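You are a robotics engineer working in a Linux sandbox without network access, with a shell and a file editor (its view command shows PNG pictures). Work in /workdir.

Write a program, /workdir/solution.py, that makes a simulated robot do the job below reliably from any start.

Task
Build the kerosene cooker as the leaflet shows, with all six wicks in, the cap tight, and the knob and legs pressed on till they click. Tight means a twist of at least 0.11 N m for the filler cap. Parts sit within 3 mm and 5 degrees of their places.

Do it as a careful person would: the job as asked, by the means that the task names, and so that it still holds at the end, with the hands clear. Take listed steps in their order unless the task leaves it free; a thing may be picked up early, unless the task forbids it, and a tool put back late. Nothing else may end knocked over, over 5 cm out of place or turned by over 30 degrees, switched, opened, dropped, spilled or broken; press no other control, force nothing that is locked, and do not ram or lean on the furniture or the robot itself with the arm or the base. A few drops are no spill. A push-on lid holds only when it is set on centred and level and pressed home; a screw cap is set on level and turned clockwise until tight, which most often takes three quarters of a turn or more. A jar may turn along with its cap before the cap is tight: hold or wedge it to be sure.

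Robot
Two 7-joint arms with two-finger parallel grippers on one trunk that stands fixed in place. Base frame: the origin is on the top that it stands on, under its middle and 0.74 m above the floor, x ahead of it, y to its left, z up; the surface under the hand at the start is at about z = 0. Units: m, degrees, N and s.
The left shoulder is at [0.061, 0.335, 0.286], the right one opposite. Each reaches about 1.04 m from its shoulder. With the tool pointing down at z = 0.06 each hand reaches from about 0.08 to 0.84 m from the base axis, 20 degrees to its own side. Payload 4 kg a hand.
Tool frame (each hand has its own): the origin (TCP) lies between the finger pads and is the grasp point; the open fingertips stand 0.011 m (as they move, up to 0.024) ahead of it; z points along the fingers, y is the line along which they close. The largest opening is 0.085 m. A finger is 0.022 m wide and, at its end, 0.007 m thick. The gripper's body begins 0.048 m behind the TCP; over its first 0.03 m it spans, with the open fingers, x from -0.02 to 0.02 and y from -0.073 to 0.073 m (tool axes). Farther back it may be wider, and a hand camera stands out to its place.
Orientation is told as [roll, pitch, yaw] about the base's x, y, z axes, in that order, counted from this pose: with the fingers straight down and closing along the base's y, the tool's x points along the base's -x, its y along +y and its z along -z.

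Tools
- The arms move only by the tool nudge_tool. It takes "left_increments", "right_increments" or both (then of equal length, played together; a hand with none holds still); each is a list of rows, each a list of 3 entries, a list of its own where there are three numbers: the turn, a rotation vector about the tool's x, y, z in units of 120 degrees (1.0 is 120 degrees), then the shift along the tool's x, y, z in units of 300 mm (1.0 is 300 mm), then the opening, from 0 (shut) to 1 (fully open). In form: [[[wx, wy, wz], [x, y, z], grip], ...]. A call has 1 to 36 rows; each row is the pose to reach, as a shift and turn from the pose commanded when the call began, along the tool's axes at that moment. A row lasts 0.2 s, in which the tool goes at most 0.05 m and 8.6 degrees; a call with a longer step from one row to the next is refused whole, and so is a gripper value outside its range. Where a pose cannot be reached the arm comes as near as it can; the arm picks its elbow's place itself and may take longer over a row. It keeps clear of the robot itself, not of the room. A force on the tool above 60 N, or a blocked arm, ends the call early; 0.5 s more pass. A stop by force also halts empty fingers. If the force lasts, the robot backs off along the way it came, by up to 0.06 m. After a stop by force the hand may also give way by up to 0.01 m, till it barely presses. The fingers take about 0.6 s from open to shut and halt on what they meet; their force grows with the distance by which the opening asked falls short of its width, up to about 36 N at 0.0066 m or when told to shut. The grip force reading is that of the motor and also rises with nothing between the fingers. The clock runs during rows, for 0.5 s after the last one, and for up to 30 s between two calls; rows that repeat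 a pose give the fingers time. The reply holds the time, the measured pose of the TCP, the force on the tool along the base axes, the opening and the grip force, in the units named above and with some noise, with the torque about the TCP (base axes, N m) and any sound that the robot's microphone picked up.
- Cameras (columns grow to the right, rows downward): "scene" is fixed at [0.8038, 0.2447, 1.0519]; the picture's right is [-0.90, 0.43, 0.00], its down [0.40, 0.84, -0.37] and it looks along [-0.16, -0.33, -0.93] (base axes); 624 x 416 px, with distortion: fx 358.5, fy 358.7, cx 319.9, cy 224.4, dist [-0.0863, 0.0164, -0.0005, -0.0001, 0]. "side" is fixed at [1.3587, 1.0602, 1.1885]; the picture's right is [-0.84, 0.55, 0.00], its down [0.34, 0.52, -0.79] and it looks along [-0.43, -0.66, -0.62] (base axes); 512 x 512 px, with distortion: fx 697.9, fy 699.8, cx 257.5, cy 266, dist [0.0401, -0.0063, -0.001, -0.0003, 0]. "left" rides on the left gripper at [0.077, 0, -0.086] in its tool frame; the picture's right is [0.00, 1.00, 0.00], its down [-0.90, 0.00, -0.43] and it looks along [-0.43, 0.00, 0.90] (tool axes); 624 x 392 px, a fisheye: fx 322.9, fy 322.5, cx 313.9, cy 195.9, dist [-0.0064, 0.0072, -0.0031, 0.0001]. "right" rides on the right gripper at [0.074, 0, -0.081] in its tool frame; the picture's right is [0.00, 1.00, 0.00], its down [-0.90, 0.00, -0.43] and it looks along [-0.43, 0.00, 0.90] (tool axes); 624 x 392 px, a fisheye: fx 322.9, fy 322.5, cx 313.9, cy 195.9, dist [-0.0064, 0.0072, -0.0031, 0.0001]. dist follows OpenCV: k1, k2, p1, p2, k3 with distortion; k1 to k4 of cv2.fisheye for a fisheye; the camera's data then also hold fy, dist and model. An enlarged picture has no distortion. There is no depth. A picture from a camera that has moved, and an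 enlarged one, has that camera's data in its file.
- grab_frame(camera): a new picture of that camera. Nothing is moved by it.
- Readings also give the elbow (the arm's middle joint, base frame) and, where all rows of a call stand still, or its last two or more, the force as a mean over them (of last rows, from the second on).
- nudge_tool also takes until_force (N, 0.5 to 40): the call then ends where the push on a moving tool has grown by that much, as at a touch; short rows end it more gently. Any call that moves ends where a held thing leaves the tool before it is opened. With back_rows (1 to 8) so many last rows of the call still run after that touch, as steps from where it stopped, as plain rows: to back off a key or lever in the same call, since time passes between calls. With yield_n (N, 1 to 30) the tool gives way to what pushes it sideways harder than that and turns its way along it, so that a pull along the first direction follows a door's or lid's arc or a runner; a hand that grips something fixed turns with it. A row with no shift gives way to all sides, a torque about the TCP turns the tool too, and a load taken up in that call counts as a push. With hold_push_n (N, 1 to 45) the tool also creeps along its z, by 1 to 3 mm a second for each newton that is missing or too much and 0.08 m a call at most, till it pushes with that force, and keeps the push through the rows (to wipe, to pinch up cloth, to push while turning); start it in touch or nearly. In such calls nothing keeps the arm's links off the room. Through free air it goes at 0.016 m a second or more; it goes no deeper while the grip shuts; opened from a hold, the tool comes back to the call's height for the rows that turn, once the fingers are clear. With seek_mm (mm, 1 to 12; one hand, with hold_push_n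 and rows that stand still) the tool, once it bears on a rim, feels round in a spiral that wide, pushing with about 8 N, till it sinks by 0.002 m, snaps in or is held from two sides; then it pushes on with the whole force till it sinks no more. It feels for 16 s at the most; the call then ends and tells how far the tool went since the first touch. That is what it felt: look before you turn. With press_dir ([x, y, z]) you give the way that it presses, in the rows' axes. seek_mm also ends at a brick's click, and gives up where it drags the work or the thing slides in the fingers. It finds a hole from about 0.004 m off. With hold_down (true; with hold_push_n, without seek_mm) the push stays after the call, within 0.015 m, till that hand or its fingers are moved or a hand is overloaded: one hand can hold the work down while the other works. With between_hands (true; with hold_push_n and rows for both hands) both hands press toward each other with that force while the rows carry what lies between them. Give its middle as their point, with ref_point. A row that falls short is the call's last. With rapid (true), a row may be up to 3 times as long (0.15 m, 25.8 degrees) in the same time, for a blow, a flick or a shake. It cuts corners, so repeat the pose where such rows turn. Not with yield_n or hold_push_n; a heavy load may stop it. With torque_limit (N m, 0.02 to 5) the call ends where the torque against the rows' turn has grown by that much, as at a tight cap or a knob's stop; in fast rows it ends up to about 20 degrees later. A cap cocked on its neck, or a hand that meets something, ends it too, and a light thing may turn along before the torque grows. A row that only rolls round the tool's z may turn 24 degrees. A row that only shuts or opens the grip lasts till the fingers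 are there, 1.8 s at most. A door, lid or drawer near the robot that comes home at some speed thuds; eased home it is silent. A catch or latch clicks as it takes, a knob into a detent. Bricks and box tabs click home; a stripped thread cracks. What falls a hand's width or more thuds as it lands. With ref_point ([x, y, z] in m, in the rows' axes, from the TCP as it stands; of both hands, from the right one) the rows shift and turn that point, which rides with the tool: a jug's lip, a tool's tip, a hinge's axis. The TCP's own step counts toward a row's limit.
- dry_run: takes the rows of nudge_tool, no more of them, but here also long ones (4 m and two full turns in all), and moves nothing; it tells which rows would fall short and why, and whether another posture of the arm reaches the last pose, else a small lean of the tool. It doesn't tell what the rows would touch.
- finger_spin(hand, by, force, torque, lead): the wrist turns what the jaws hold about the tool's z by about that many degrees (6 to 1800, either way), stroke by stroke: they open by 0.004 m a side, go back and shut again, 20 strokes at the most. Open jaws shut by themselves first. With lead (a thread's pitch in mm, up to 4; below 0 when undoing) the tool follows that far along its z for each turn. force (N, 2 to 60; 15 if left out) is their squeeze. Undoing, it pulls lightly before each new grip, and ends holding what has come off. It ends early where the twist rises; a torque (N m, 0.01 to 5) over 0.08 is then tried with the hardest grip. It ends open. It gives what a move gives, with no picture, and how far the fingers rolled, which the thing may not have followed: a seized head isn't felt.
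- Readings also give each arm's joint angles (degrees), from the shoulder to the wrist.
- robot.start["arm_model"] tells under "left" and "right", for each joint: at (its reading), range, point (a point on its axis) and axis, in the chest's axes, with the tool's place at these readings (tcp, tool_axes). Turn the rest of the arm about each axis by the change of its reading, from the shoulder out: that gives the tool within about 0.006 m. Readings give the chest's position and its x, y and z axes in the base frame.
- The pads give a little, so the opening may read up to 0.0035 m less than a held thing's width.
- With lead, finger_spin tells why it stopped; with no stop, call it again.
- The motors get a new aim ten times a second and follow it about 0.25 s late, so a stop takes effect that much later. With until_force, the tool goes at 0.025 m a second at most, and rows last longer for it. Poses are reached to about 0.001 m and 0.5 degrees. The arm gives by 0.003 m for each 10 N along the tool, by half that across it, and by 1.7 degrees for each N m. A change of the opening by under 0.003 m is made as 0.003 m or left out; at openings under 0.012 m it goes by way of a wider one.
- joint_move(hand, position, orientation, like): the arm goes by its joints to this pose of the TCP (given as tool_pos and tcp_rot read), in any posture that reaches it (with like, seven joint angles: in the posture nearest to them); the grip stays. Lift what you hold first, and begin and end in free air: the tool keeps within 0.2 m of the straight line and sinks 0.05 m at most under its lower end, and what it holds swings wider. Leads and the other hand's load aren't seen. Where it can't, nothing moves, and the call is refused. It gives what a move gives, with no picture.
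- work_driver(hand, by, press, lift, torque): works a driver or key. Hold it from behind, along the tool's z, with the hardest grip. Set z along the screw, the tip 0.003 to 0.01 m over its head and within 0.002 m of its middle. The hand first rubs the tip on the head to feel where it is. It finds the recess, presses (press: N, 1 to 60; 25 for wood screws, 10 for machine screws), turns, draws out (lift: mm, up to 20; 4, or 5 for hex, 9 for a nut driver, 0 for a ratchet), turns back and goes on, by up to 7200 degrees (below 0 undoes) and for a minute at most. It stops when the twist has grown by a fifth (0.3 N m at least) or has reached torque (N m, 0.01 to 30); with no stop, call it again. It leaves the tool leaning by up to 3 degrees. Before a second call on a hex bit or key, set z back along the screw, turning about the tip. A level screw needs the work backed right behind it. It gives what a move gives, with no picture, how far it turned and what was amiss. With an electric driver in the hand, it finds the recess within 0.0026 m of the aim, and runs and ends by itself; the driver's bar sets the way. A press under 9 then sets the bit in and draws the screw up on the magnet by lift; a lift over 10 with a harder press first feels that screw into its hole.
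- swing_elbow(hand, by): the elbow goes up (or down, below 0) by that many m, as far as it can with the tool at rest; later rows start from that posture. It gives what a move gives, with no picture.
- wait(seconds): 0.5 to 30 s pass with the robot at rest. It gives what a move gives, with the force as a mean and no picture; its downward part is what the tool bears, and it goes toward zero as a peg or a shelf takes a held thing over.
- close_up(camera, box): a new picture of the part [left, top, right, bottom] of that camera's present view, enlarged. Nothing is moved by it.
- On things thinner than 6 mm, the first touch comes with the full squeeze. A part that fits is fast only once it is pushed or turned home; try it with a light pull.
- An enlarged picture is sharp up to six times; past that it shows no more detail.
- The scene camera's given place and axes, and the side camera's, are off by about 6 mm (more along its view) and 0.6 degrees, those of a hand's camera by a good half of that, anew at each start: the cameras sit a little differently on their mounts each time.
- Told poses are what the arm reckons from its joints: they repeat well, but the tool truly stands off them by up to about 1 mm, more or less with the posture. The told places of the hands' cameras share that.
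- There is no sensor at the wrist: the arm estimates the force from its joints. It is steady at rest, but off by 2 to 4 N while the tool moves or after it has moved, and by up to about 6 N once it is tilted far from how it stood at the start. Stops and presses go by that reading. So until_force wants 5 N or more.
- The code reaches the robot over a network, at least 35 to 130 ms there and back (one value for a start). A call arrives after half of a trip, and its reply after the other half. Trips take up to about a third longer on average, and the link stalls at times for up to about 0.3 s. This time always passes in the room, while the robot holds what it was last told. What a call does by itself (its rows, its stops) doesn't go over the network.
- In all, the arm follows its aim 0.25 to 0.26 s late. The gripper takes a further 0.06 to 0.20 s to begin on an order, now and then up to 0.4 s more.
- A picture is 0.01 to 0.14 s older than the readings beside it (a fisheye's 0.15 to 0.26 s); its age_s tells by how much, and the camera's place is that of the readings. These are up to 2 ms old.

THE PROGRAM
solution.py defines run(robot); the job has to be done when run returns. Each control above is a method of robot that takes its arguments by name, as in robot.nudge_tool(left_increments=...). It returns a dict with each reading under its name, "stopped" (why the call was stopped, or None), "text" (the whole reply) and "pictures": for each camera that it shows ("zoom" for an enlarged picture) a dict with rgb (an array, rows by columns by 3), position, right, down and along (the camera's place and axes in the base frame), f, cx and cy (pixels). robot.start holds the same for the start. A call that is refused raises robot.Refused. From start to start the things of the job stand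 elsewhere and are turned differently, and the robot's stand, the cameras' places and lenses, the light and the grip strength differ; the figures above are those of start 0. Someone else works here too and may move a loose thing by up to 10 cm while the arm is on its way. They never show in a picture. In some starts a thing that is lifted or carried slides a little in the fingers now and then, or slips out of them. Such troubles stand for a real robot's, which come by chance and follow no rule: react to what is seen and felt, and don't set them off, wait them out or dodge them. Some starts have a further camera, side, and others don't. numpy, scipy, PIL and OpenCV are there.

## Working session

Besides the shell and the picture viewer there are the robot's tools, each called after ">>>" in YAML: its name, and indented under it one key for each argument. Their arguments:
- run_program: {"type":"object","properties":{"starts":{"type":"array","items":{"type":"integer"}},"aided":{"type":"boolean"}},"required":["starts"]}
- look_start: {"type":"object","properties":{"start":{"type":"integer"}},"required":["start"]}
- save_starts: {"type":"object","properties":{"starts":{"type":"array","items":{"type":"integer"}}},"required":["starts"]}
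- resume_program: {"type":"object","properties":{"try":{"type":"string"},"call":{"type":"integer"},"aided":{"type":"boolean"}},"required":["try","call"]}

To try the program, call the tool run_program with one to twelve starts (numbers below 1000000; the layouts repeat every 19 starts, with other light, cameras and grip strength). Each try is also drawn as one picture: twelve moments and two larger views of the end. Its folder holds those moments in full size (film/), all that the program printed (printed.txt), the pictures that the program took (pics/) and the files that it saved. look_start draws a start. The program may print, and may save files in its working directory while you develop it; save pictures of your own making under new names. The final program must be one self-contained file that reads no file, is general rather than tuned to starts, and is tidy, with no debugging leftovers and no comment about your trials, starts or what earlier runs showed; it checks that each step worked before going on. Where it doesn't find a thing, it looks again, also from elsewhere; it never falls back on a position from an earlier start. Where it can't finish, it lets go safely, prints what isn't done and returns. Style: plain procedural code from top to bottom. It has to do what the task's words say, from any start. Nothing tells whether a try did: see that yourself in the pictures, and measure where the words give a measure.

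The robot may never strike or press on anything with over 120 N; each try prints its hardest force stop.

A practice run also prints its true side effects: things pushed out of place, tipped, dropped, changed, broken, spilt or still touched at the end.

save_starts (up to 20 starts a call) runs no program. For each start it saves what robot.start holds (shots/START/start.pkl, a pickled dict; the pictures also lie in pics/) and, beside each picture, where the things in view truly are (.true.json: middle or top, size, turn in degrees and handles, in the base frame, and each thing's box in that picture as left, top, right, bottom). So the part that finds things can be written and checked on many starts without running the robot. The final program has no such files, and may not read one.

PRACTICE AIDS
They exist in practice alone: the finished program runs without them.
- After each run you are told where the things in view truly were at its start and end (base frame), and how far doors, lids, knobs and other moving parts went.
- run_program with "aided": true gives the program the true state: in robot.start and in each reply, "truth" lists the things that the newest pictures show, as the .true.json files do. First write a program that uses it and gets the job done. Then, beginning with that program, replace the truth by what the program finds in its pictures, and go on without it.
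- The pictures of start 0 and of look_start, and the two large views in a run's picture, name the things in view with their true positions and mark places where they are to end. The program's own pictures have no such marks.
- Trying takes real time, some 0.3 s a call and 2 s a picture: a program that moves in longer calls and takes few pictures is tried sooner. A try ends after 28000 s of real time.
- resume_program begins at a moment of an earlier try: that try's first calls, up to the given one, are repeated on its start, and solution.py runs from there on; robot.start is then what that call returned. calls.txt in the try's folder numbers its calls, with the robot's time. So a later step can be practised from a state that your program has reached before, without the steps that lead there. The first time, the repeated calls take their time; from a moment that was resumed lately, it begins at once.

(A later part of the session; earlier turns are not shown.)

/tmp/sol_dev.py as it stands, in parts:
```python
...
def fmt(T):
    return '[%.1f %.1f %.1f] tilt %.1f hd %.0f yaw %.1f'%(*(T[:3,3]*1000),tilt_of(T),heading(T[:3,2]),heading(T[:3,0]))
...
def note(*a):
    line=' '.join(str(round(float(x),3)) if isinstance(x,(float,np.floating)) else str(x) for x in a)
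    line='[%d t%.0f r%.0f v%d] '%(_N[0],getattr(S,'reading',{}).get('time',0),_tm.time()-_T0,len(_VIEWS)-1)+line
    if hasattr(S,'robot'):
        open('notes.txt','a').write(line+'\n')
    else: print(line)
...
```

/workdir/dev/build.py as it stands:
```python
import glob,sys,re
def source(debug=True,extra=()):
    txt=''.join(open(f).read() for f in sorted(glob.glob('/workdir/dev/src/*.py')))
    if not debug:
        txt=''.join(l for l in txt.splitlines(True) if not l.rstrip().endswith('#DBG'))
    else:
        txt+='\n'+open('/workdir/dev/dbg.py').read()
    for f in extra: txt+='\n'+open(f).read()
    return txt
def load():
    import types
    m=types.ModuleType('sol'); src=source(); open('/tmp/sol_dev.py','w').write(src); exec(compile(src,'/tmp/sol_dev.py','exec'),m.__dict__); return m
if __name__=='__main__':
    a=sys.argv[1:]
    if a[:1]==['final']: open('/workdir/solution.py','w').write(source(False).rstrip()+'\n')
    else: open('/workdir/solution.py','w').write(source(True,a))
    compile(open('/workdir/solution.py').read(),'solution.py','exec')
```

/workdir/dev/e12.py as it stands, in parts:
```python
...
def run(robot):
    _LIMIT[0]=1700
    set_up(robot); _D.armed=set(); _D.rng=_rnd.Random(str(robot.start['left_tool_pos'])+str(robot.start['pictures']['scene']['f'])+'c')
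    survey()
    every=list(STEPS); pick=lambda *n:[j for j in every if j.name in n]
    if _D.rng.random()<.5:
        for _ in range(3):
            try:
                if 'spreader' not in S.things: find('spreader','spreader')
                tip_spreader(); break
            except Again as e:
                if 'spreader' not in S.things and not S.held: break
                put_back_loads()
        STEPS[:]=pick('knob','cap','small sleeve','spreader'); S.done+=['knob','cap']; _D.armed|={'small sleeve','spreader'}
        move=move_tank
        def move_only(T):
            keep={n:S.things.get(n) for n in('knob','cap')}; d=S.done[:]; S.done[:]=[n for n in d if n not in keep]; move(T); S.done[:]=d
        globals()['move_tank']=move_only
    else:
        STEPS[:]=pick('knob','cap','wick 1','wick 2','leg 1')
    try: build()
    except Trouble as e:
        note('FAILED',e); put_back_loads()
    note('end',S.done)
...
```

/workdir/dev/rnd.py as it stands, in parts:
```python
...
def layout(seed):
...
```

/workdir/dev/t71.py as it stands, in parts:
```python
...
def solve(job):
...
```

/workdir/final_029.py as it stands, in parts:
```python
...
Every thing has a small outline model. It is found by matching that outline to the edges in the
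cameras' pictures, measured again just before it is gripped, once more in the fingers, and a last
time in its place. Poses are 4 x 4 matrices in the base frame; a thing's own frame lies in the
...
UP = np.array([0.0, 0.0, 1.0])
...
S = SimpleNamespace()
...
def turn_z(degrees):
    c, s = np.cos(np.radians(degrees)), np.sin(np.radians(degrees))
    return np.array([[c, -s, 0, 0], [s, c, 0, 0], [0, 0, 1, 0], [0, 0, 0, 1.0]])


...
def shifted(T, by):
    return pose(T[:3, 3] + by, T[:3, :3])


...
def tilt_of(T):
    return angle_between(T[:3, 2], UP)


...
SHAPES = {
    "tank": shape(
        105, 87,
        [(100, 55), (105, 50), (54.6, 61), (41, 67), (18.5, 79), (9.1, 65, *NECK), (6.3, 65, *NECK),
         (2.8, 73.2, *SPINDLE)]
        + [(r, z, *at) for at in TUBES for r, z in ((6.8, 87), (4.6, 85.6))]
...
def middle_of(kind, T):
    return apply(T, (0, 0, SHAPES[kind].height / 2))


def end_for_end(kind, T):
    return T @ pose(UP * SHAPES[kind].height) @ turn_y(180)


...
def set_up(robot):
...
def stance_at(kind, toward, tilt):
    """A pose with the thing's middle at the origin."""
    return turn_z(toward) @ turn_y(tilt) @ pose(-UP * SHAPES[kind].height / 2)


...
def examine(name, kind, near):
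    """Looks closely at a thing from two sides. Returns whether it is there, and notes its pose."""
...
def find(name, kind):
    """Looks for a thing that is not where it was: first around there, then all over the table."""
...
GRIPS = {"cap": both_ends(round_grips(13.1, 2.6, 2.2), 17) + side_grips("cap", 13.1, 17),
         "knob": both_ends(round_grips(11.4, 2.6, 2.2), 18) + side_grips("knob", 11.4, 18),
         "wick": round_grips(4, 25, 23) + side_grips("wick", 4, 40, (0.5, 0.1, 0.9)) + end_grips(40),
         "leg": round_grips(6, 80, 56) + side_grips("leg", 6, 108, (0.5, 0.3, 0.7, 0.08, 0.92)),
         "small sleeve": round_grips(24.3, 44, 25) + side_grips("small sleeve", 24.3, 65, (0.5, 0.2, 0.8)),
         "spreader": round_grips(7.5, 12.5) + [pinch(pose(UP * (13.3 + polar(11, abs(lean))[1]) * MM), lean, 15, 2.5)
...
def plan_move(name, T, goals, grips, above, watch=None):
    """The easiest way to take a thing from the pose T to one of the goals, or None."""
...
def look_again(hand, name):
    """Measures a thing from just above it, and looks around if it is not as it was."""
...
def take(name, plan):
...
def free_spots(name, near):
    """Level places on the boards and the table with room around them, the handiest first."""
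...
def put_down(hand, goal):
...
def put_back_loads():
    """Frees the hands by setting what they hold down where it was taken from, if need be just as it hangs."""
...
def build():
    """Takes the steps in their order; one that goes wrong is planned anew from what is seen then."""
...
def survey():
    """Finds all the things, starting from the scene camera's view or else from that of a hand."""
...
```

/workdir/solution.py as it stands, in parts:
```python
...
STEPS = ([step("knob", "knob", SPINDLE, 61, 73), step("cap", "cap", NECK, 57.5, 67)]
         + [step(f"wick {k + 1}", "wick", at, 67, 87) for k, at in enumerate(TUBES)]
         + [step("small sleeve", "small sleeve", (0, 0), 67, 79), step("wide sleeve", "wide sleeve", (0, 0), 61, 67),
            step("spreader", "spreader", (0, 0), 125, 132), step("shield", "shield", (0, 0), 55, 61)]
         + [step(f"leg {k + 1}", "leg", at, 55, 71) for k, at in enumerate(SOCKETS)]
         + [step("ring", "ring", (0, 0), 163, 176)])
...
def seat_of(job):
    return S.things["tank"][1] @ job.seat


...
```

```bash
cd /workdir/dev; cat > e13.py <<'EOF'
import random as _rnd
def forced(name,grips):
    kind,T=S.things[name]; tilt=tilt_of(T)
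    if tilt<60: stances=[np.eye(4)]
    elif tilt>120: stances=[end_for_end(kind,np.eye(4))]
    else: stances=[shifted(stance_at(kind,a,90),UP*SHAPES[kind].radius) for a in range(0,360,30)]
    for spot in free_spots(name,middle_of(kind,T))[:3]:
        plan=plan_move(name,T,[shifted(s,spot)@turn_z(a) for s in stances for a in range(0,360,15)],grips,.04)
        if plan:
            note('FORCED',name,fmt(T),'->',fmt(plan.goal),'lean',plan.grip.lean,'cost',plan.grip.cost)
            take(name,plan); put_down(plan.hand,plan.goal)
            look_again(plan.hand,name); return True
    note('no forced plan',name,fmt(T))
def run(robot):
    _LIMIT[0]=1000
    set_up(robot); rng=_rnd.Random(str(robot.start['left_tool_pos'])+str(robot.start['pictures']['scene']['f']))
    survey()
    for k,name in enumerate(('knob','cap','knob','cap')):
        if _tm.time()-_T0>800: break
        try:
            if name not in S.things: find(name,name)
            elif k<2: examine(name,name,middle_of(*S.things[name]))
            tilt=tilt_of(S.things[name][1]); G=GRIPS[name]
            if 60<tilt<120: sets=[[g for g in G[-3:] if abs(g.lean)==a] for a in (0,15)]
            else: sets=[[g for g in G[:-3] if not g.mounts and abs(g.lean)==a and g.cost>min(a,33)/18+.5] for a in (0,10,15)]
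            rng.shuffle(sets)
            any(forced(name,s) for s in sets)
        except (Again,Trouble) as e:
            note('AGAIN',e); put_back_loads()
    note('end')
def print(*a): note('print:',*a)
EOF
python3 build.py e13.py; python3 - <<'EOF'
import build; M=build.load()
print([(g.lean,round(g.cost,2),g.mounts) for g in M.GRIPS['knob']])
EOF
```

```text
[(0, 0.0, True), (15, 0.83, True), (-15, 0.83, True), (28, 1.56, True), (-28, 1.56, True), (50, 1.83, True), (56, 1.83, True), (61, 1.83, True), (-33, 1.83, True), (-40, 1.83, True), (0, 1.34, False), (15, 1.86, False), (-15, 1.86, False), (10, 2.13, False), (-10, 2.13, False), (0, 0.0, False), (15, 0.83, False), (-15, 0.83, False), (28, 1.56, False), (-28, 1.56, False), (50, 1.83, False), (56, 1.83, False), (61, 1.83, False), (-33, 1.83, False), (-40, 1.83, False), (0, 1.34, False), (15, 1.86, False), (-15, 1.86, False), (10, 2.13, False), (-10, 2.13, False), (90, 1.93, False), (-90, 1.93, False), (75, 2.31, False), (-75, 2.31, False), (105, 2.31, False), (-105, 2.31, False), (61, 2.66, False), (-61, 2.66, False), (119, 2.66, False), (-119, 2.66, False), (0, 3.0, False), (15, 3.83, False), (-15, 3.83, False)]
```

>>> run_program:
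  starts: [73,35,28,36,29,33,21,23]

```text
start 73: the program ran to its end; ended at 194 s after 68 calls; force stops 0; side effects: none; picture: runs/030_start73/film.png
truly, at the start (base frame, m): cooker tank middle [0.566, -0.022, 0.044], turned -173.0 degrees; wick middle [0.62, 0.178, 0.029], turned 90.0 degrees; wick middle [0.62, 0.218, 0.029], turned 90.0 degrees; wick middle [0.62, 0.258, 0.029], turned 90.0 degrees; wick middle [0.62, 0.298, 0.029], turned 90.0 degrees; wick middle [0.62, 0.338, 0.029], turned 90.0 degrees; wick middle [0.62, 0.378, 0.029], turned 90.0 degrees; small flame sleeve middle [0.626, -0.409, 0.042], turned 94.0 degrees; wide flame sleeve middle [0.59, -0.221, 0.047], turned 4.0 degrees; heat shield middle [0.497, -0.364, 0.059], turned -83.0 degrees; flame spreader middle [0.62, -0.311, 0.022], turned 94.0 degrees; pan ring middle [0.47, 0.346, 0.023], turned -148.0 degrees; filler cap middle [0.36, -0.383, 0.014], turned -130.0 degrees; wick knob middle [0.67, 0.383, 0.009], turned -14.0 degrees; cooker leg middle [0.402, -0.398, 0.07], turned 94.0 degrees; cooker leg middle [0.397, -0.328, 0.07], turned 94.0 degrees
truly, at the end (base frame, m): cooker tank middle [0.566, -0.022, 0.044], turned -173.0 degrees; wick middle [0.62, 0.178, 0.029], turned 90.0 degrees; wick middle [0.62, 0.218, 0.029], turned 90.0 degrees; wick middle [0.62, 0.258, 0.029], turned 90.0 degrees; wick middle [0.62, 0.298, 0.029], turned 90.0 degrees; wick middle [0.62, 0.338, 0.029], turned 90.0 degrees; wick middle [0.62, 0.378, 0.029], turned 90.0 degrees; small flame sleeve middle [0.626, -0.409, 0.042], turned 94.0 degrees; wide flame sleeve middle [0.59, -0.221, 0.047], turned 4.0 degrees; heat shield middle [0.497, -0.364,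 0.059], turned -83.0 degrees; flame spreader middle [0.62, -0.311, 0.022], turned 94.0 degrees; pan ring middle [0.47, 0.346, 0.023], turned -148.0 degrees; filler cap middle [0.36, -0.383, 0.014], turned -130.0 degrees; wick knob middle [0.51, 0.182, 0.018], turned -18.0 degrees; cooker leg middle [0.402, -0.398, 0.07], turned 94.0 degrees; cooker leg middle [0.397, -0.328, 0.07], turned 94.0 degrees

start 35: the program ran to its end; ended at 193 s after 63 calls; force stops 0; side effects: none; picture: runs/030_start35/film.png
truly, at the start (base frame, m): cooker tank middle [0.566, -0.022, 0.044], turned -173.0 degrees; wick middle [0.62, 0.178, 0.029], turned 90.0 degrees; wick middle [0.62, 0.218, 0.029], turned 90.0 degrees; wick middle [0.62, 0.258, 0.029], turned 90.0 degrees; wick middle [0.62, 0.298, 0.029], turned 90.0 degrees; wick middle [0.62, 0.338, 0.029], turned 90.0 degrees; wick middle [0.62, 0.378, 0.029], turned 90.0 degrees; small flame sleeve middle [0.626, -0.409, 0.042], turned 94.0 degrees; wide flame sleeve middle [0.59, -0.221, 0.047], turned 4.0 degrees; heat shield middle [0.497, -0.364, 0.059], turned -83.0 degrees; flame spreader middle [0.62, -0.311, 0.022], turned 94.0 degrees; pan ring middle [0.47, 0.346, 0.023], turned -148.0 degrees; filler cap middle [0.36, -0.383, 0.014], turned -130.0 degrees; wick knob middle [0.67, 0.383, 0.009], turned -14.0 degrees; cooker leg middle [0.402, -0.398, 0.07], turned 94.0 degrees; cooker leg middle [0.397, -0.328, 0.07], turned 94.0 degrees
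truly, at the end (base frame, m): cooker tank middle [0.566, -0.022, 0.044], turned -173.0 degrees; wick middle [0.62, 0.178, 0.029], turned 90.0 degrees; wick middle [0.62, 0.218, 0.029], turned 90.0 degrees; wick middle [0.62, 0.258, 0.029], turned 90.0 degrees; wick middle [0.62, 0.298, 0.029], turned 90.0 degrees; wick middle [0.62, 0.338, 0.029], turned 90.0 degrees; wick middle [0.62, 0.378, 0.029], turned 90.0 degrees; small flame sleeve middle [0.626, -0.409, 0.042], turned 94.0 degrees; wide flame sleeve middle [0.59, -0.221, 0.047], turned 4.0 degrees; heat shield middle [0.497, -0.364, 0.059], turned -83.0 degrees; flame spreader middle [0.62, -0.311, 0.022], turned 94.0 degrees; pan ring middle [0.47, 0.346, 0.023], turned -148.0 degrees; filler cap middle [0.36, -0.383, 0.014], turned -130.0 degrees; wick knob middle [0.571, 0.178, 0.018], turned -37.0 degrees; cooker leg middle [0.402, -0.398, 0.07], turned 94.0 degrees; cooker leg middle [0.397, -0.328, 0.07], turned 94.0 degrees

start 28: the program ran to its end; ended at 234 s after 95 calls; force stops 0; side effects: none; picture: runs/030_start28/film.png
truly, at the start (base frame, m): cooker tank middle [0.476, -0.005, 0.044], turned 98.0 degrees; wick middle [0.619, 0.194, 0.029], turned 83.0 degrees; wick middle [0.623, 0.234, 0.029], turned 83.0 degrees; wick middle [0.628, 0.274, 0.029], turned 83.0 degrees; wick middle [0.633, 0.314, 0.029], turned 83.0 degrees; wick middle [0.637, 0.353, 0.029], turned 83.0 degrees; wick middle [0.642, 0.393, 0.029], turned 83.0 degrees; small flame sleeve middle [0.632, -0.427, 0.042], turned -148.0 degrees; wide flame sleeve middle [0.502, -0.241, 0.047], turned 94.0 degrees; heat shield middle [0.506, -0.389, 0.059], turned 94.0 degrees; flame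 spreader middle [0.624, -0.261, 0.022], turned -140.0 degrees; pan ring middle [0.401, 0.392, 0.023], turned -146.0 degrees; filler cap middle [0.406, -0.133, 0.009], turned 151.0 degrees; wick knob middle [0.602, 0.428, 0.018], turned -138.0 degrees; cooker leg middle [0.406, -0.397, 0.07], turned 94.0 degrees; cooker leg middle [0.402, -0.327, 0.07], turned 94.0 degrees
truly, at the end (base frame, m): cooker tank middle [0.476, -0.005, 0.044], turned 98.0 degrees; wick middle [0.619, 0.194, 0.029], turned 83.0 degrees; wick middle [0.623, 0.234, 0.029], turned 83.0 degrees; wick middle [0.628, 0.274, 0.029], turned 83.0 degrees; wick middle [0.633, 0.314, 0.029], turned 83.0 degrees; wick middle [0.637, 0.353, 0.029], turned 83.0 degrees; wick middle [0.642, 0.393, 0.029], turned 83.0 degrees; small flame sleeve middle [0.632, -0.427, 0.042], turned -148.0 degrees; wide flame sleeve middle [0.502, -0.241, 0.047], turned 94.0 degrees; heat shield middle [0.506, -0.389, 0.059], turned 94.0 degrees; flame spreader middle [0.624, -0.261, 0.022], turned -140.0 degrees; pan ring middle [0.401, 0.392, 0.023], turned -146.0 degrees; filler cap middle [0.625, -0.132, 0.009], turned 171.0 degrees; wick knob middle [0.542, 0.348, 0.018], turned -158.0 degrees; cooker leg middle [0.406, -0.397, 0.07], turned 94.0 degrees; cooker leg middle [0.402, -0.327, 0.07], turned 94.0 degrees

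start 36: the program ran to its end; ended at 233 s after 96 calls; force stops 0; side effects: none; picture: runs/030_start36/film.png
truly, at the start (base frame, m): cooker tank middle [0.494, 0.045, 0.044], turned 88.0 degrees; wick middle [0.611, 0.257, 0.029], turned 87.0 degrees; wick middle [0.613, 0.297, 0.029], turned 87.0 degrees; wick middle [0.615, 0.337, 0.029], turned 87.0 degrees; wick middle [0.617, 0.377, 0.029], turned 87.0 degrees; wick middle [0.619, 0.417, 0.029], turned 87.0 degrees; wick middle [0.621, 0.457, 0.029], turned 87.0 degrees; small flame sleeve middle [0.663, -0.413, 0.025], turned -169.0 degrees; wide flame sleeve middle [0.484, -0.14, 0.047], turned -5.0 degrees; heat shield middle [0.524, -0.311, 0.059], turned 97.0 degrees; flame spreader middle [0.645, -0.209, 0.022], turned -138.0 degrees; pan ring middle [0.461, 0.345, 0.023], turned 87.0 degrees; filler cap middle [0.381, -0.074, 0.009], turned -66.0 degrees; wick knob middle [0.429, 0.47, 0.018], turned 150.0 degrees; cooker leg middle [0.425, -0.325, 0.07], turned 97.0 degrees; cooker leg middle [0.416, -0.256, 0.07], turned 97.0 degrees
truly, at the end (base frame, m): cooker tank middle [0.494, 0.045, 0.044], turned 88.0 degrees; wick middle [0.611, 0.257, 0.029], turned 87.0 degrees; wick middle [0.613, 0.297, 0.029], turned 87.0 degrees; wick middle [0.615, 0.337, 0.029], turned 87.0 degrees; wick middle [0.617, 0.377, 0.029], turned 87.0 degrees; wick middle [0.619, 0.417, 0.029], turned 87.0 degrees; wick middle [0.621, 0.457, 0.029], turned 87.0 degrees; small flame sleeve middle [0.663, -0.413, 0.025], turned -169.0 degrees; wide flame sleeve middle [0.484, -0.14, 0.047], turned -5.0 degrees; heat shield middle [0.524, -0.311, 0.059], turned 97.0 degrees; flame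 spreader middle [0.645, -0.209, 0.022], turned -138.0 degrees; pan ring middle [0.461, 0.345, 0.023], turned 87.0 degrees; filler cap middle [0.641, -0.114, 0.018], turned -81.0 degrees; wick knob middle [0.329, 0.45, 0.009], turned 159.0 degrees; cooker leg middle [0.425, -0.325, 0.07], turned 97.0 degrees; cooker leg middle [0.416, -0.256, 0.07], turned 97.0 degrees

start 29: the program ran to its end; ended at 292 s after 111 calls; force stops 0; side effects: none; picture: runs/030_start29/film.png
truly, at the start (base frame, m): cooker tank middle [0.552, 0.049, 0.044], turned -8.0 degrees; wick middle [0.625, 0.23, 0.029], turned 90.0 degrees; wick middle [0.625, 0.27, 0.029], turned 90.0 degrees; wick middle [0.625, 0.31, 0.029], turned 90.0 degrees; wick middle [0.625, 0.35, 0.029], turned 90.0 degrees; wick middle [0.625, 0.39, 0.029], turned 90.0 degrees; wick middle [0.625, 0.43, 0.029], turned 90.0 degrees; small flame sleeve middle [0.603, -0.368, 0.042], turned 82.0 degrees; wide flame sleeve middle [0.512, -0.178, 0.047], turned 82.0 degrees; heat shield middle [0.485, -0.324, 0.059], turned 82.0 degrees; flame spreader middle [0.61, -0.293, 0.022], turned -176.0 degrees; pan ring middle [0.498, 0.46, 0.023], turned -161.0 degrees; filler cap middle [0.658, -0.191, 0.018], turned -137.0 degrees; wick knob middle [0.684, 0.387, 0.011], turned 88.0 degrees; cooker leg middle [0.386, -0.312, 0.07], turned 82.0 degrees; cooker leg middle [0.396, -0.243, 0.07], turned 82.0 degrees
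truly, at the end (base frame, m): cooker tank middle [0.552, 0.049, 0.044], turned -8.0 degrees; wick middle [0.625, 0.23, 0.029], turned 90.0 degrees; wick middle [0.625, 0.27, 0.029], turned 90.0 degrees; wick middle [0.625, 0.31, 0.029], turned 90.0 degrees; wick middle [0.625, 0.35, 0.029], turned 90.0 degrees; wick middle [0.625, 0.39, 0.029], turned 90.0 degrees; wick middle [0.625, 0.43, 0.029], turned 90.0 degrees; small flame sleeve middle [0.603, -0.368, 0.042], turned 82.0 degrees; wide flame sleeve middle [0.512, -0.178, 0.047], turned 82.0 degrees; heat shield middle [0.485, -0.324, 0.059], turned 82.0 degrees; flame spreader middle [0.61, -0.293, 0.022], turned -176.0 degrees; pan ring middle [0.498, 0.46, 0.023], turned -161.0 degrees; filler cap middle [0.637, -0.11, 0.009], turned -137.0 degrees; wick knob middle [0.506, 0.294, 0.021], turned 60.0 degrees; cooker leg middle [0.386, -0.312, 0.07], turned 82.0 degrees; cooker leg middle [0.396, -0.243, 0.07], turned 82.0 degrees

start 33: the program ran to its end; ended at 273 s after 109 calls; force stops 0; side effects: none; picture: runs/030_start33/film.png
truly, at the start (base frame, m): cooker tank middle [0.487, -0.022, 0.044], turned -179.0 degrees; wick middle [0.637, 0.203, 0.029], turned 97.0 degrees; wick middle [0.632, 0.243, 0.029], turned 97.0 degrees; wick middle [0.626, 0.283, 0.029], turned 97.0 degrees; wick middle [0.621, 0.322, 0.029], turned 97.0 degrees; wick middle [0.616, 0.362, 0.029], turned 97.0 degrees; wick middle [0.611, 0.402, 0.029], turned 97.0 degrees; small flame sleeve middle [0.612, -0.422, 0.042], turned -87.0 degrees; wide flame sleeve middle [0.521, -0.245, 0.047], turned -158.0 degrees; heat shield middle [0.505, -0.388, 0.059], turned 94.0 degrees; flame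 spreader middle [0.641, -0.304, 0.022], turned -6.0 degrees; pan ring middle [0.457, 0.254, 0.023], turned 92.0 degrees; filler cap middle [0.383, -0.213, 0.018], turned -63.0 degrees; wick knob middle [0.67, 0.408, 0.012], turned -87.0 degrees; cooker leg middle [0.406, -0.397, 0.07], turned 94.0 degrees; cooker leg middle [0.401, -0.328, 0.07], turned 94.0 degrees
truly, at the end (base frame, m): cooker tank middle [0.487, -0.022, 0.044], turned -179.0 degrees; wick middle [0.637, 0.203, 0.029], turned 97.0 degrees; wick middle [0.632, 0.243, 0.029], turned 97.0 degrees; wick middle [0.626, 0.283, 0.029], turned 97.0 degrees; wick middle [0.621, 0.322, 0.029], turned 97.0 degrees; wick middle [0.616, 0.362, 0.029], turned 97.0 degrees; wick middle [0.611, 0.402, 0.029], turned 97.0 degrees; small flame sleeve middle [0.612, -0.422, 0.042], turned -87.0 degrees; wide flame sleeve middle [0.521, -0.245, 0.047], turned -158.0 degrees; heat shield middle [0.505, -0.388, 0.059], turned 94.0 degrees; flame spreader middle [0.641, -0.304, 0.022], turned -6.0 degrees; pan ring middle [0.457, 0.254, 0.023], turned 92.0 degrees; filler cap middle [0.622, -0.132, 0.009], turned -123.0 degrees; wick knob middle [0.629, 0.118, 0.012], turned 90.0 degrees; cooker leg middle [0.406, -0.397, 0.07], turned 94.0 degrees; cooker leg middle [0.401, -0.328, 0.07], turned 94.0 degrees

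start 21: the program ran to its end; ended at 208 s after 73 calls; force stops 0; side effects: none; picture: runs/030_start21/film.png
truly, at the start (base frame, m): cooker tank middle [0.506, -0.003, 0.044], turned 93.0 degrees; wick middle [0.663, 0.175, 0.029], turned 91.0 degrees; wick middle [0.662, 0.215, 0.029], turned 91.0 degrees; wick middle [0.661, 0.255, 0.029], turned 91.0 degrees; wick middle [0.66, 0.295, 0.029], turned 91.0 degrees; wick middle [0.659, 0.335, 0.029], turned 91.0 degrees; wick middle [0.658, 0.375, 0.029], turned 91.0 degrees; small flame sleeve middle [0.699, -0.454, 0.038], turned -45.0 degrees; wide flame sleeve middle [0.557, -0.189, 0.047], turned 83.0 degrees; heat shield middle [0.534, -0.397, 0.059], turned -89.0 degrees; flame spreader middle [0.65, -0.359, 0.022], turned 64.0 degrees; pan ring middle [0.507, 0.251, 0.023], turned 91.0 degrees; filler cap middle [0.399, -0.262, 0.014], turned -132.0 degrees; wick knob middle [0.474, 0.435, 0.011], turned 0.0 degrees; cooker leg middle [0.438, -0.377, 0.07], turned 89.0 degrees; cooker leg middle [0.439, -0.307, 0.07], turned 89.0 degrees
truly, at the end (base frame, m): cooker tank middle [0.506, -0.003, 0.044], turned 93.0 degrees; wick middle [0.663, 0.175, 0.029], turned 91.0 degrees; wick middle [0.662, 0.215, 0.029], turned 91.0 degrees; wick middle [0.661, 0.255, 0.029], turned 91.0 degrees; wick middle [0.66, 0.295, 0.029], turned 91.0 degrees; wick middle [0.659, 0.335, 0.029], turned 91.0 degrees; wick middle [0.658, 0.375, 0.029], turned 91.0 degrees; small flame sleeve middle [0.699, -0.454, 0.038], turned -45.0 degrees; wide flame sleeve middle [0.557, -0.189, 0.047], turned 83.0 degrees; heat shield middle [0.534, -0.397, 0.059], turned -89.0 degrees; flame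 spreader middle [0.65, -0.359, 0.022], turned 64.0 degrees; pan ring middle [0.507, 0.251, 0.023], turned 91.0 degrees; filler cap middle [0.338, -0.343, 0.009], turned -68.0 degrees; wick knob middle [0.474, 0.435, 0.011], turned 0.0 degrees; cooker leg middle [0.438, -0.377, 0.07], turned 89.0 degrees; cooker leg middle [0.439, -0.307, 0.07], turned 89.0 degrees

start 23: the program ran to its end; ended at 252 s after 96 calls; force stops 0; side effects: none; picture: runs/030_start23/film.png
truly, at the start (base frame, m): cooker tank middle [0.521, -0.001, 0.044], turned -88.0 degrees; wick middle [0.66, 0.193, 0.029], turned 95.0 degrees; wick middle [0.657, 0.233, 0.029], turned 95.0 degrees; wick middle [0.654, 0.273, 0.029], turned 95.0 degrees; wick middle [0.651, 0.313, 0.029], turned 95.0 degrees; wick middle [0.648, 0.353, 0.029], turned 95.0 degrees; wick middle [0.644, 0.393, 0.029], turned 95.0 degrees; small flame sleeve middle [0.593, -0.454, 0.039], turned -111.0 degrees; wide flame sleeve middle [0.572, -0.189, 0.047], turned 160.0 degrees; heat shield middle [0.477, -0.422, 0.059], turned -173.0 degrees; flame spreader middle [0.641, -0.3, 0.022], turned 8.0 degrees; pan ring middle [0.477, 0.399, 0.023], turned -46.0 degrees; filler cap middle [0.669, -0.218, 0.014], turned 155.0 degrees; wick knob middle [0.642, 0.161, 0.018], turned 17.0 degrees; cooker leg middle [0.392, -0.37, 0.07], turned 90.0 degrees; cooker leg middle [0.392, -0.3, 0.07], turned 90.0 degrees
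truly, at the end (base frame, m): cooker tank middle [0.521, -0.001, 0.044], turned -88.0 degrees; wick middle [0.66, 0.193, 0.029], turned 95.0 degrees; wick middle [0.657, 0.233, 0.029], turned 95.0 degrees; wick middle [0.654, 0.273, 0.029], turned 95.0 degrees; wick middle [0.651, 0.313, 0.029], turned 95.0 degrees; wick middle [0.648, 0.353, 0.029], turned 95.0 degrees; wick middle [0.644, 0.393, 0.029], turned 95.0 degrees; small flame sleeve middle [0.593, -0.454, 0.039], turned -111.0 degrees; wide flame sleeve middle [0.572, -0.189, 0.047], turned 160.0 degrees; heat shield middle [0.477, -0.422, 0.059], turned -173.0 degrees; flame spreader middle [0.549, -0.314, 0.022], turned -5.0 degrees; pan ring middle [0.477, 0.399, 0.023], turned -46.0 degrees; filler cap middle [0.49, -0.275, 0.018], turned -77.0 degrees; wick knob middle [0.542, 0.221, 0.018], turned 0.0 degrees; cooker leg middle [0.392, -0.37, 0.07], turned 90.0 degrees; cooker leg middle [0.392, -0.3, 0.07], turned 90.0 degrees
```

```bash
cd /workdir/runs; for s in 73 35 28 36 29 33 21 23; do echo "== $s"; grep -E "FORCED|no forced|AGAIN|gripped|load|lowered|look |dropped" 030_start$s/notes.txt | sed -E 's/^\[[^]]*\] //; s/ hd -?[0-9]+ yaw -?[0-9.]+//g; s/ loose.*//' | cut -c1-120; done | head -150
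```

```text
== 73
FORCED knob [670.2 383.0 0.1] tilt 0.2 -> [510.1 183.0 9.0] tilt 0.0 lean -15 cost 1.858
look knob 0.774 [670.3 382.2 0.4] tilt 0.1 [ 0.1 -0.7  0.3]
gripped 22.6 30.5 [-0.2 -0.4 -0.4]
load 0.831 [-0.2  0.2  0.3] 0.24
lowered [-0.  -0.3 -0.1] False [-0.5, -1.1, 4.1] 
look knob 0.803 [510.3 182.3 9.1] tilt 0.1 [ 0.1 -0.7  0.1]
no forced plan cap [365.0 -383.4 6.6] tilt 30.1
no forced plan cap [365.0 -383.4 6.6] tilt 30.1
no forced plan cap [365.0 -383.4 6.6] tilt 30.1
FORCED knob [510.3 182.3 9.1] tilt 0.1 -> [510.3 182.3 9.0] tilt 0.0 lean 0 cost 1.337
look knob 0.757 [510.2 182.7 9.1] tilt 0.1 [-0.1  0.4 -0. ]
gripped 22.2 30.5 [0.2 0.  0.4]
load 0.754 [ 0.4  0.2 -0.5] 0.084
lowered [ 0.6 -0.2  0.4] False [-0.8, -1.3, 2.2] 
look knob 0.761 [510.9 181.7 9.2] tilt 0.1 [ 0.6 -0.6  0.2]
no forced plan cap [365.0 -383.4 6.6] tilt 30.1
no forced plan cap [365.0 -383.4 6.6] tilt 30.1
no forced plan cap [365.0 -383.4 6.6] tilt 30.1
== 35
FORCED knob [670.1 383.0 -0.1] tilt 0.2 -> [510.1 183.0 9.0] tilt 0.0 lean -10 cost 2.131
look knob 0.794 [670.1 383.0 -0.0] tilt 0.1 [-0.1 -0.   0.1]
gripped 22.9 35.8 [-0.1  0.3  0.5]
load 0.749 [-0.5 -0.1 -0.2] 0.344
lowered [ 0.3 -0.  -0.1] False [1.9, -0.7, 1.8] 
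look knob 0.762 [510.6 183.0 9.1] tilt 0.0 [0.5 0.1 0.1]
no forced plan cap [364.5 -383.4 6.6] tilt 30.0
no forced plan cap [364.5 -383.4 6.6] tilt 30.0
no forced plan cap [364.5 -383.4 6.6] tilt 30.0
FORCED knob [510.6 183.0 9.1] tilt 0.0 -> [510.6 183.0 9.0] tilt 0.0 lean 10 cost 2.131
look knob 0.65 [510.6 183.1 9.0] tilt 0.1 [-0.1  0.1 -0.1]
gripped 0.0 26.1 [ 0.   0.1 -0. ]
AGAIN the knob is not where it was
no forced plan cap [364.5 -383.4 6.6] tilt 30.0
no forced plan cap [364.5 -383.4 6.6] tilt 30.0
no forced plan cap [364.5 -383.4 6.6] tilt 30.0
== 28
FORCED knob [601.8 427.9 8.9] tilt 0.0 -> [541.8 347.9 9.0] tilt 0.0 lean 0 cost 1.337
look knob 0.78 [601.7 427.6 9.0] tilt 0.1 [-0.1 -0.3  0.1]
gripped 22.9 32.2 [ 0.3 -0.1  0.4]
load 0.752 [ 0.1  0.3 -0.3] 0.074
lowered [-0.2  0.2  0.4] False [1.0, 0.8, 0.8] 
look knob 0.76 [541.5 347.8 9.0] tilt 0.1 [-0.3 -0.1  0. ]
FORCED cap [404.8 -133.3 17.1] tilt 179.6 -> [624.8 -133.3 17.0] tilt 180.0 lean -10 cost 2.131
look cap 0.724 [405.9 -132.8 17.3] tilt 179.5 [1.2 0.6 0.2]
gripped 25.2 31.6 [-0.7 -0.8  0.3]
load 0.68 [-0.9  0.2  1. ] 1.811
lowered [-0.   0.1  0.1] False [-1.2, 0.5, 2.6] 
look cap 0.725 [624.8 -132.1 17.1] tilt 179.9 [-0.   1.2  0.1]
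FORCED knob [541.5 347.8 9.0] tilt 0.1 -> [541.5 347.8 9.0] tilt 0.0 lean 10 cost 2.131
look knob 0.655 [541.4 348.3 9.0] tilt 0.2 [-0.1  0.5 -0.1]
gripped 22.9 32.1 [-0.2  0.6 -0.2]
load 0.715 [ 0.2  0.2 -0.4] 0.519
lowered [ 0.4 -0.2  0.5] False [1.7, 0.8, 1.4] 
look knob 0.667 [541.5 347.8 9.0] tilt 0.1 [ 0. -0.  0.]
FORCED cap [624.8 -132.1 17.1] tilt 179.9 -> [624.8 -132.1 17.0] tilt 180.0 lean 10 cost 2.131
look cap 0.782 [624.9 -133.1 17.1] tilt 179.9 [ 0.1 -1.   0.1]
gripped 25.5 31.7 [ 0.4  0.  -0. ]
load 0.719 [ 0.5  0.2 -0.1] 0.136
lowered [0.  0.4 0.2] False [1.3, 1.2, 1.8] 
look cap 0.772 [624.6 -131.6 17.0] tilt 180.0 [-0.2  0.5 -0. ]
== 36
FORCED knob [429.0 469.9 8.9] tilt 0.1 -> [328.9 449.9 -0.0] tilt 0.0 lean -10 cost 2.131
look knob 0.779 [428.2 469.9 9.0] tilt 0.0 [-0.7 -0.   0.1]
gripped 22.8 33.6 [ 0.4 -0.5 -0.1]
load 0.798 [-0.1  0.1 -0. ] 0.259
lowered [-0.2 -0.   0.2] False [1.3, 0.0, 1.4] 
look knob 0.775 [329.0 450.1 0.0] tilt 0.1 [0.1 0.2 0. ]
FORCED cap [380.8 -73.9 17.0] tilt 179.9 -> [640.8 -113.8 26.0] tilt 180.0 lean -15 cost 1.858
look cap 0.681 [380.6 -73.7 17.0] tilt 179.7 [-0.2  0.1 -0. ]
gripped 25.6 33.7 [-0.2  0.2 -0.2]
load 0.645 [-0.2 -0.2 -0.2] 0.84
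lowered [0.5 0.7 0.6] False [-1.6, 0.1, 0.6] 
look cap 0.673 [640.8 -112.9 26.1] tilt 179.9 [0.  1.  0.1]
FORCED knob [329.0 450.1 0.0] tilt 0.1 -> [329.1 450.1 0.0] tilt 0.0 lean 0 cost 1.337
look knob 0.69 [329.3 449.8 0.0] tilt 0.1 [ 0.3 -0.3 -0. ]
gripped 22.8 34.2 [0.6 0.6 0. ]
load 0.756 [-0.4  0.  -0. ] 0.101
lowered [-0.1  0.4  0.3] False [0.7, -0.9, 0.7] 
look knob 0.698 [328.9 450.1 -0.1] tilt 0.0 [-0.2  0.1 -0.1]
FORCED cap [640.8 -112.9 26.1] tilt 179.9 -> [640.8 -112.8 26.0] tilt 180.0 lean 0 cost 1.337
look cap 0.72 [641.2 -112.4 26.1] tilt 179.9 [0.5 0.5 0.1]
gripped 25.6 34.0 [0.8 0.4 0.6]
load 0.709 [-0.5 -0.3  0.1] 0.798
lowered [-0.3  0.   0.1] False [-0.2, -0.2, 2.0] 
look cap 0.734 [640.7 -113.3 26.1] tilt 179.9 [-0.  -0.5  0.1]
== 29
FORCED knob [673.5 386.3 11.7] tilt 89.8 -> [494.7 290.5 20.5] tilt 90.0 lean 15 cost 3.833
look knob 0.552 [674.8 387.5 11.7] tilt 90.0 [ 1.3  1.2 -0. ]
gripped 18.0 28.2 [ 0.2 -0.6 -0.3]
load 0.642 [-0.9  0.8  0.4] 1.245
lowered [-0.4 -0.4  0.1] False [-0.5, 0.1, 1.7] 
second look knob 0.385 0.287 [509.1 278.7 20.4] tilt 90.1
AGAIN the knob is not where it was
FORCED cap [657.7 -190.5 8.9] tilt 0.3 -> [637.7 -110.5 0.0] tilt 0.0 lean 10 cost 2.131
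look cap 0.828 [658.0 -190.3 8.9] tilt 0.4 [0.4 0.2 0. ]
gripped 26.0 27.5 [-0.1 -0.1  0.8]
load 0.753 [ 0.1  0.3 -0.1] 0.378
lowered [ 0.2  0.2 -0.1] False [-1.3, 0.5, 3.4] 
look cap 0.853 [637.7 -109.9 -0.1] tilt 0.1 [ 0.1  0.5 -0.1]
FORCED knob [497.0 296.1 20.6] tilt 89.7 -> [496.9 295.9 20.5] tilt 90.0 lean -15 cost 3.833
look knob 0.609 [497.6 296.4 20.6] tilt 89.3 [0.6 0.3 0. ]
gripped 18.0 26.9 [ 0.3  0.  -0.1]
load 0.588 [0.1 0.4 0.3] 0.388
lowered [-0.6 -0.1 -0.2] False [0.9, -0.3, 1.8] 
second look knob 0.483 0.576 [497.8 298.2 20.5] tilt 90.0
look knob 0.484 [497.8 298.2 20.5] tilt 90.0 [0.9 2.3 0. ]
FORCED cap [637.7 -109.9 -0.1] tilt 0.1 -> [637.7 -109.9 0.0] tilt 0.0 lean 10 cost 2.131
look cap 0.837 [638.4 -110.1 -0.1] tilt 0.1 [ 0.7 -0.2 -0. ]
gripped 25.6 27.9 [ 0.4 -0.6  0.8]
load 0.727 [-0.2  0.3 -0.2] 0.403
lowered [-0.5  0.4 -0.2] False [0.4, 1.2, 2.7] 
look cap 0.847 [637.3 -109.2 -0.2] tilt 0.1 [-0.4  0.7 -0.2]
== 33
FORCED knob [660.4 407.7 11.9] tilt 90.0 -> [620.4 108.0 11.5] tilt 90.0 lean 15 cost 3.833
look knob 0.618 [660.6 407.1 12.0] tilt 90.1 [ 0.2 -0.6  0.1]
gripped 18.0 24.6 [ 0.6 -0.2  0.3]
load 0.639 [1.2 0.1 0.2] 0.96
lowered [0.4 0.7 0. ] False [0.2, 0.9, 1.2] 
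second look knob 0.262 0.307 [637.9 109.0 11.4] tilt 89.9
AGAIN the knob is not where it was
FORCED cap [383.0 -212.4 8.9] tilt 0.1 -> [623.0 -132.5 0.0] tilt 0.0 lean 0 cost 1.337
look cap 0.815 [383.0 -212.6 9.1] tilt 0.1 [ 0.  -0.2  0.1]
gripped 25.5 25.1 [ 0.5 -0.3  0.1]
load 0.797 [0.4 0.5 1.6] 0.652
lowered [-0.1  0.1  1.2] False [-2.4, -1.5, 3.1] 
look cap 0.838 [622.4 -132.3 0.2] tilt 0.0 [-0.7  0.2  0.2]
FORCED knob [621.2 119.7 11.8] tilt 90.0 -> [621.2 119.6 11.5] tilt 90.0 lean 0 cost 3.0
look knob 0.595 [620.9 119.0 11.7] tilt 89.9 [-0.3 -0.7 -0. ]
gripped 18.0 25.3 [0.1 0.2 0.2]
load 0.602 [-2.2  0.5 -0.1] 0.518
lowered [-0.3 -1.  -0.8] False [-1.3, 0.4, 0.9] 
look knob 0.592 [620.6 117.6 11.7] tilt 90.0 [-0.6 -2.1  0.2]
FORCED cap [622.4 -132.3 0.2] tilt 0.0 -> [622.4 -132.3 0.0] tilt 0.0 lean 0 cost 1.337
look cap 0.834 [622.6 -132.1 0.2] tilt 0.1 [ 0.3  0.2 -0. ]
gripped 26.1 25.1 [-0.   0.5 -0.4]
load 0.812 [-0.2  0.3  0.1] 0.163
lowered [0.9 0.6 0.1] False [-1.4, -0.1, 0.8] 
look cap 0.838 [622.7 -131.8 -0.0] tilt 0.1 [ 0.3  0.5 -0. ]
== 21
no forced plan knob [472.5 425.9 11.6] tilt 89.9
no forced plan knob [472.5 425.9 11.6] tilt 89.9
FORCED cap [403.0 -261.8 6.3] tilt 29.4 -> [338.8 -341.8 -0.0] tilt 0.0 lean 15 cost 1.858
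look cap 0.88 [404.0 -260.6 6.0] tilt 29.9 [ 1.   1.2 -0.3]
gripped 26.0 30.9 [ 0.5 -0.   0.1]
load 0.779 [-0.2  0.2 -0.2] 1.084
lowered [ 0.4 -0.5 -0.2] False [-0.2, -2.0, 3.2] 
look cap 0.852 [338.8 -342.1 0.0] tilt 0.1 [ 0.  -0.3  0. ]
no forced plan knob [472.5 425.9 11.6] tilt 89.9
no forced plan knob [472.5 425.9 11.6] tilt 89.9
```

```bash
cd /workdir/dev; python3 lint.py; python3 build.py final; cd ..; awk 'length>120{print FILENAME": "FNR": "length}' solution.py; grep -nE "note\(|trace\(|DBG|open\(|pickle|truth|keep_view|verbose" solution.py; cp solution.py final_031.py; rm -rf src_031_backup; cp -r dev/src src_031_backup
cd dev; cat > t72.py <<'EOF'
from why import *
import rnd, t71
M.take=t71.fake_take
for seed in range(int(sys.argv[1]),int(sys.argv[2])):
    n=rnd.layout(seed); out=[]; t=time.time()
    for job in STEPS:
        if job.kind not in('wick','leg') or job.name in('wick 1','leg 1'):
            T=S.things[job.name][1]
            if not t71.solve(job): out.append('FAIL %s %s'%(job.name,fmt(T)[:-10]))
            elif len(S.log)>1: out.append('%s:%d'%(job.name,len(S.log)-1))
        S.things[job.name]=(job.kind,seat_of(job))
    print(seed,n,out,'%.0fs'%(time.time()-t),flush=True)
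EOF
(OMP_NUM_THREADS=1 PYTHONPATH=.:$PYTHONPATH nohup sh -c "timeout 600 python3 t71.py 9 17 18 0; timeout 1500 python3 t72.py 2000 2200" > /tmp/o3 2>&1 &); (OMP_NUM_THREADS=1 PYTHONPATH=.:$PYTHONPATH nohup timeout 2000 python3 t72.py 3000 3200 > /tmp/o4 2>&1 &); sleep 20; cat /tmp/o3 /tmp/o4; cmp /workdir/solution.py /workdir/final_031.py
```

```text
undefined set()
2097 lines
3000 16 [] 5s
3001 4 ['cap:1'] 11s
```

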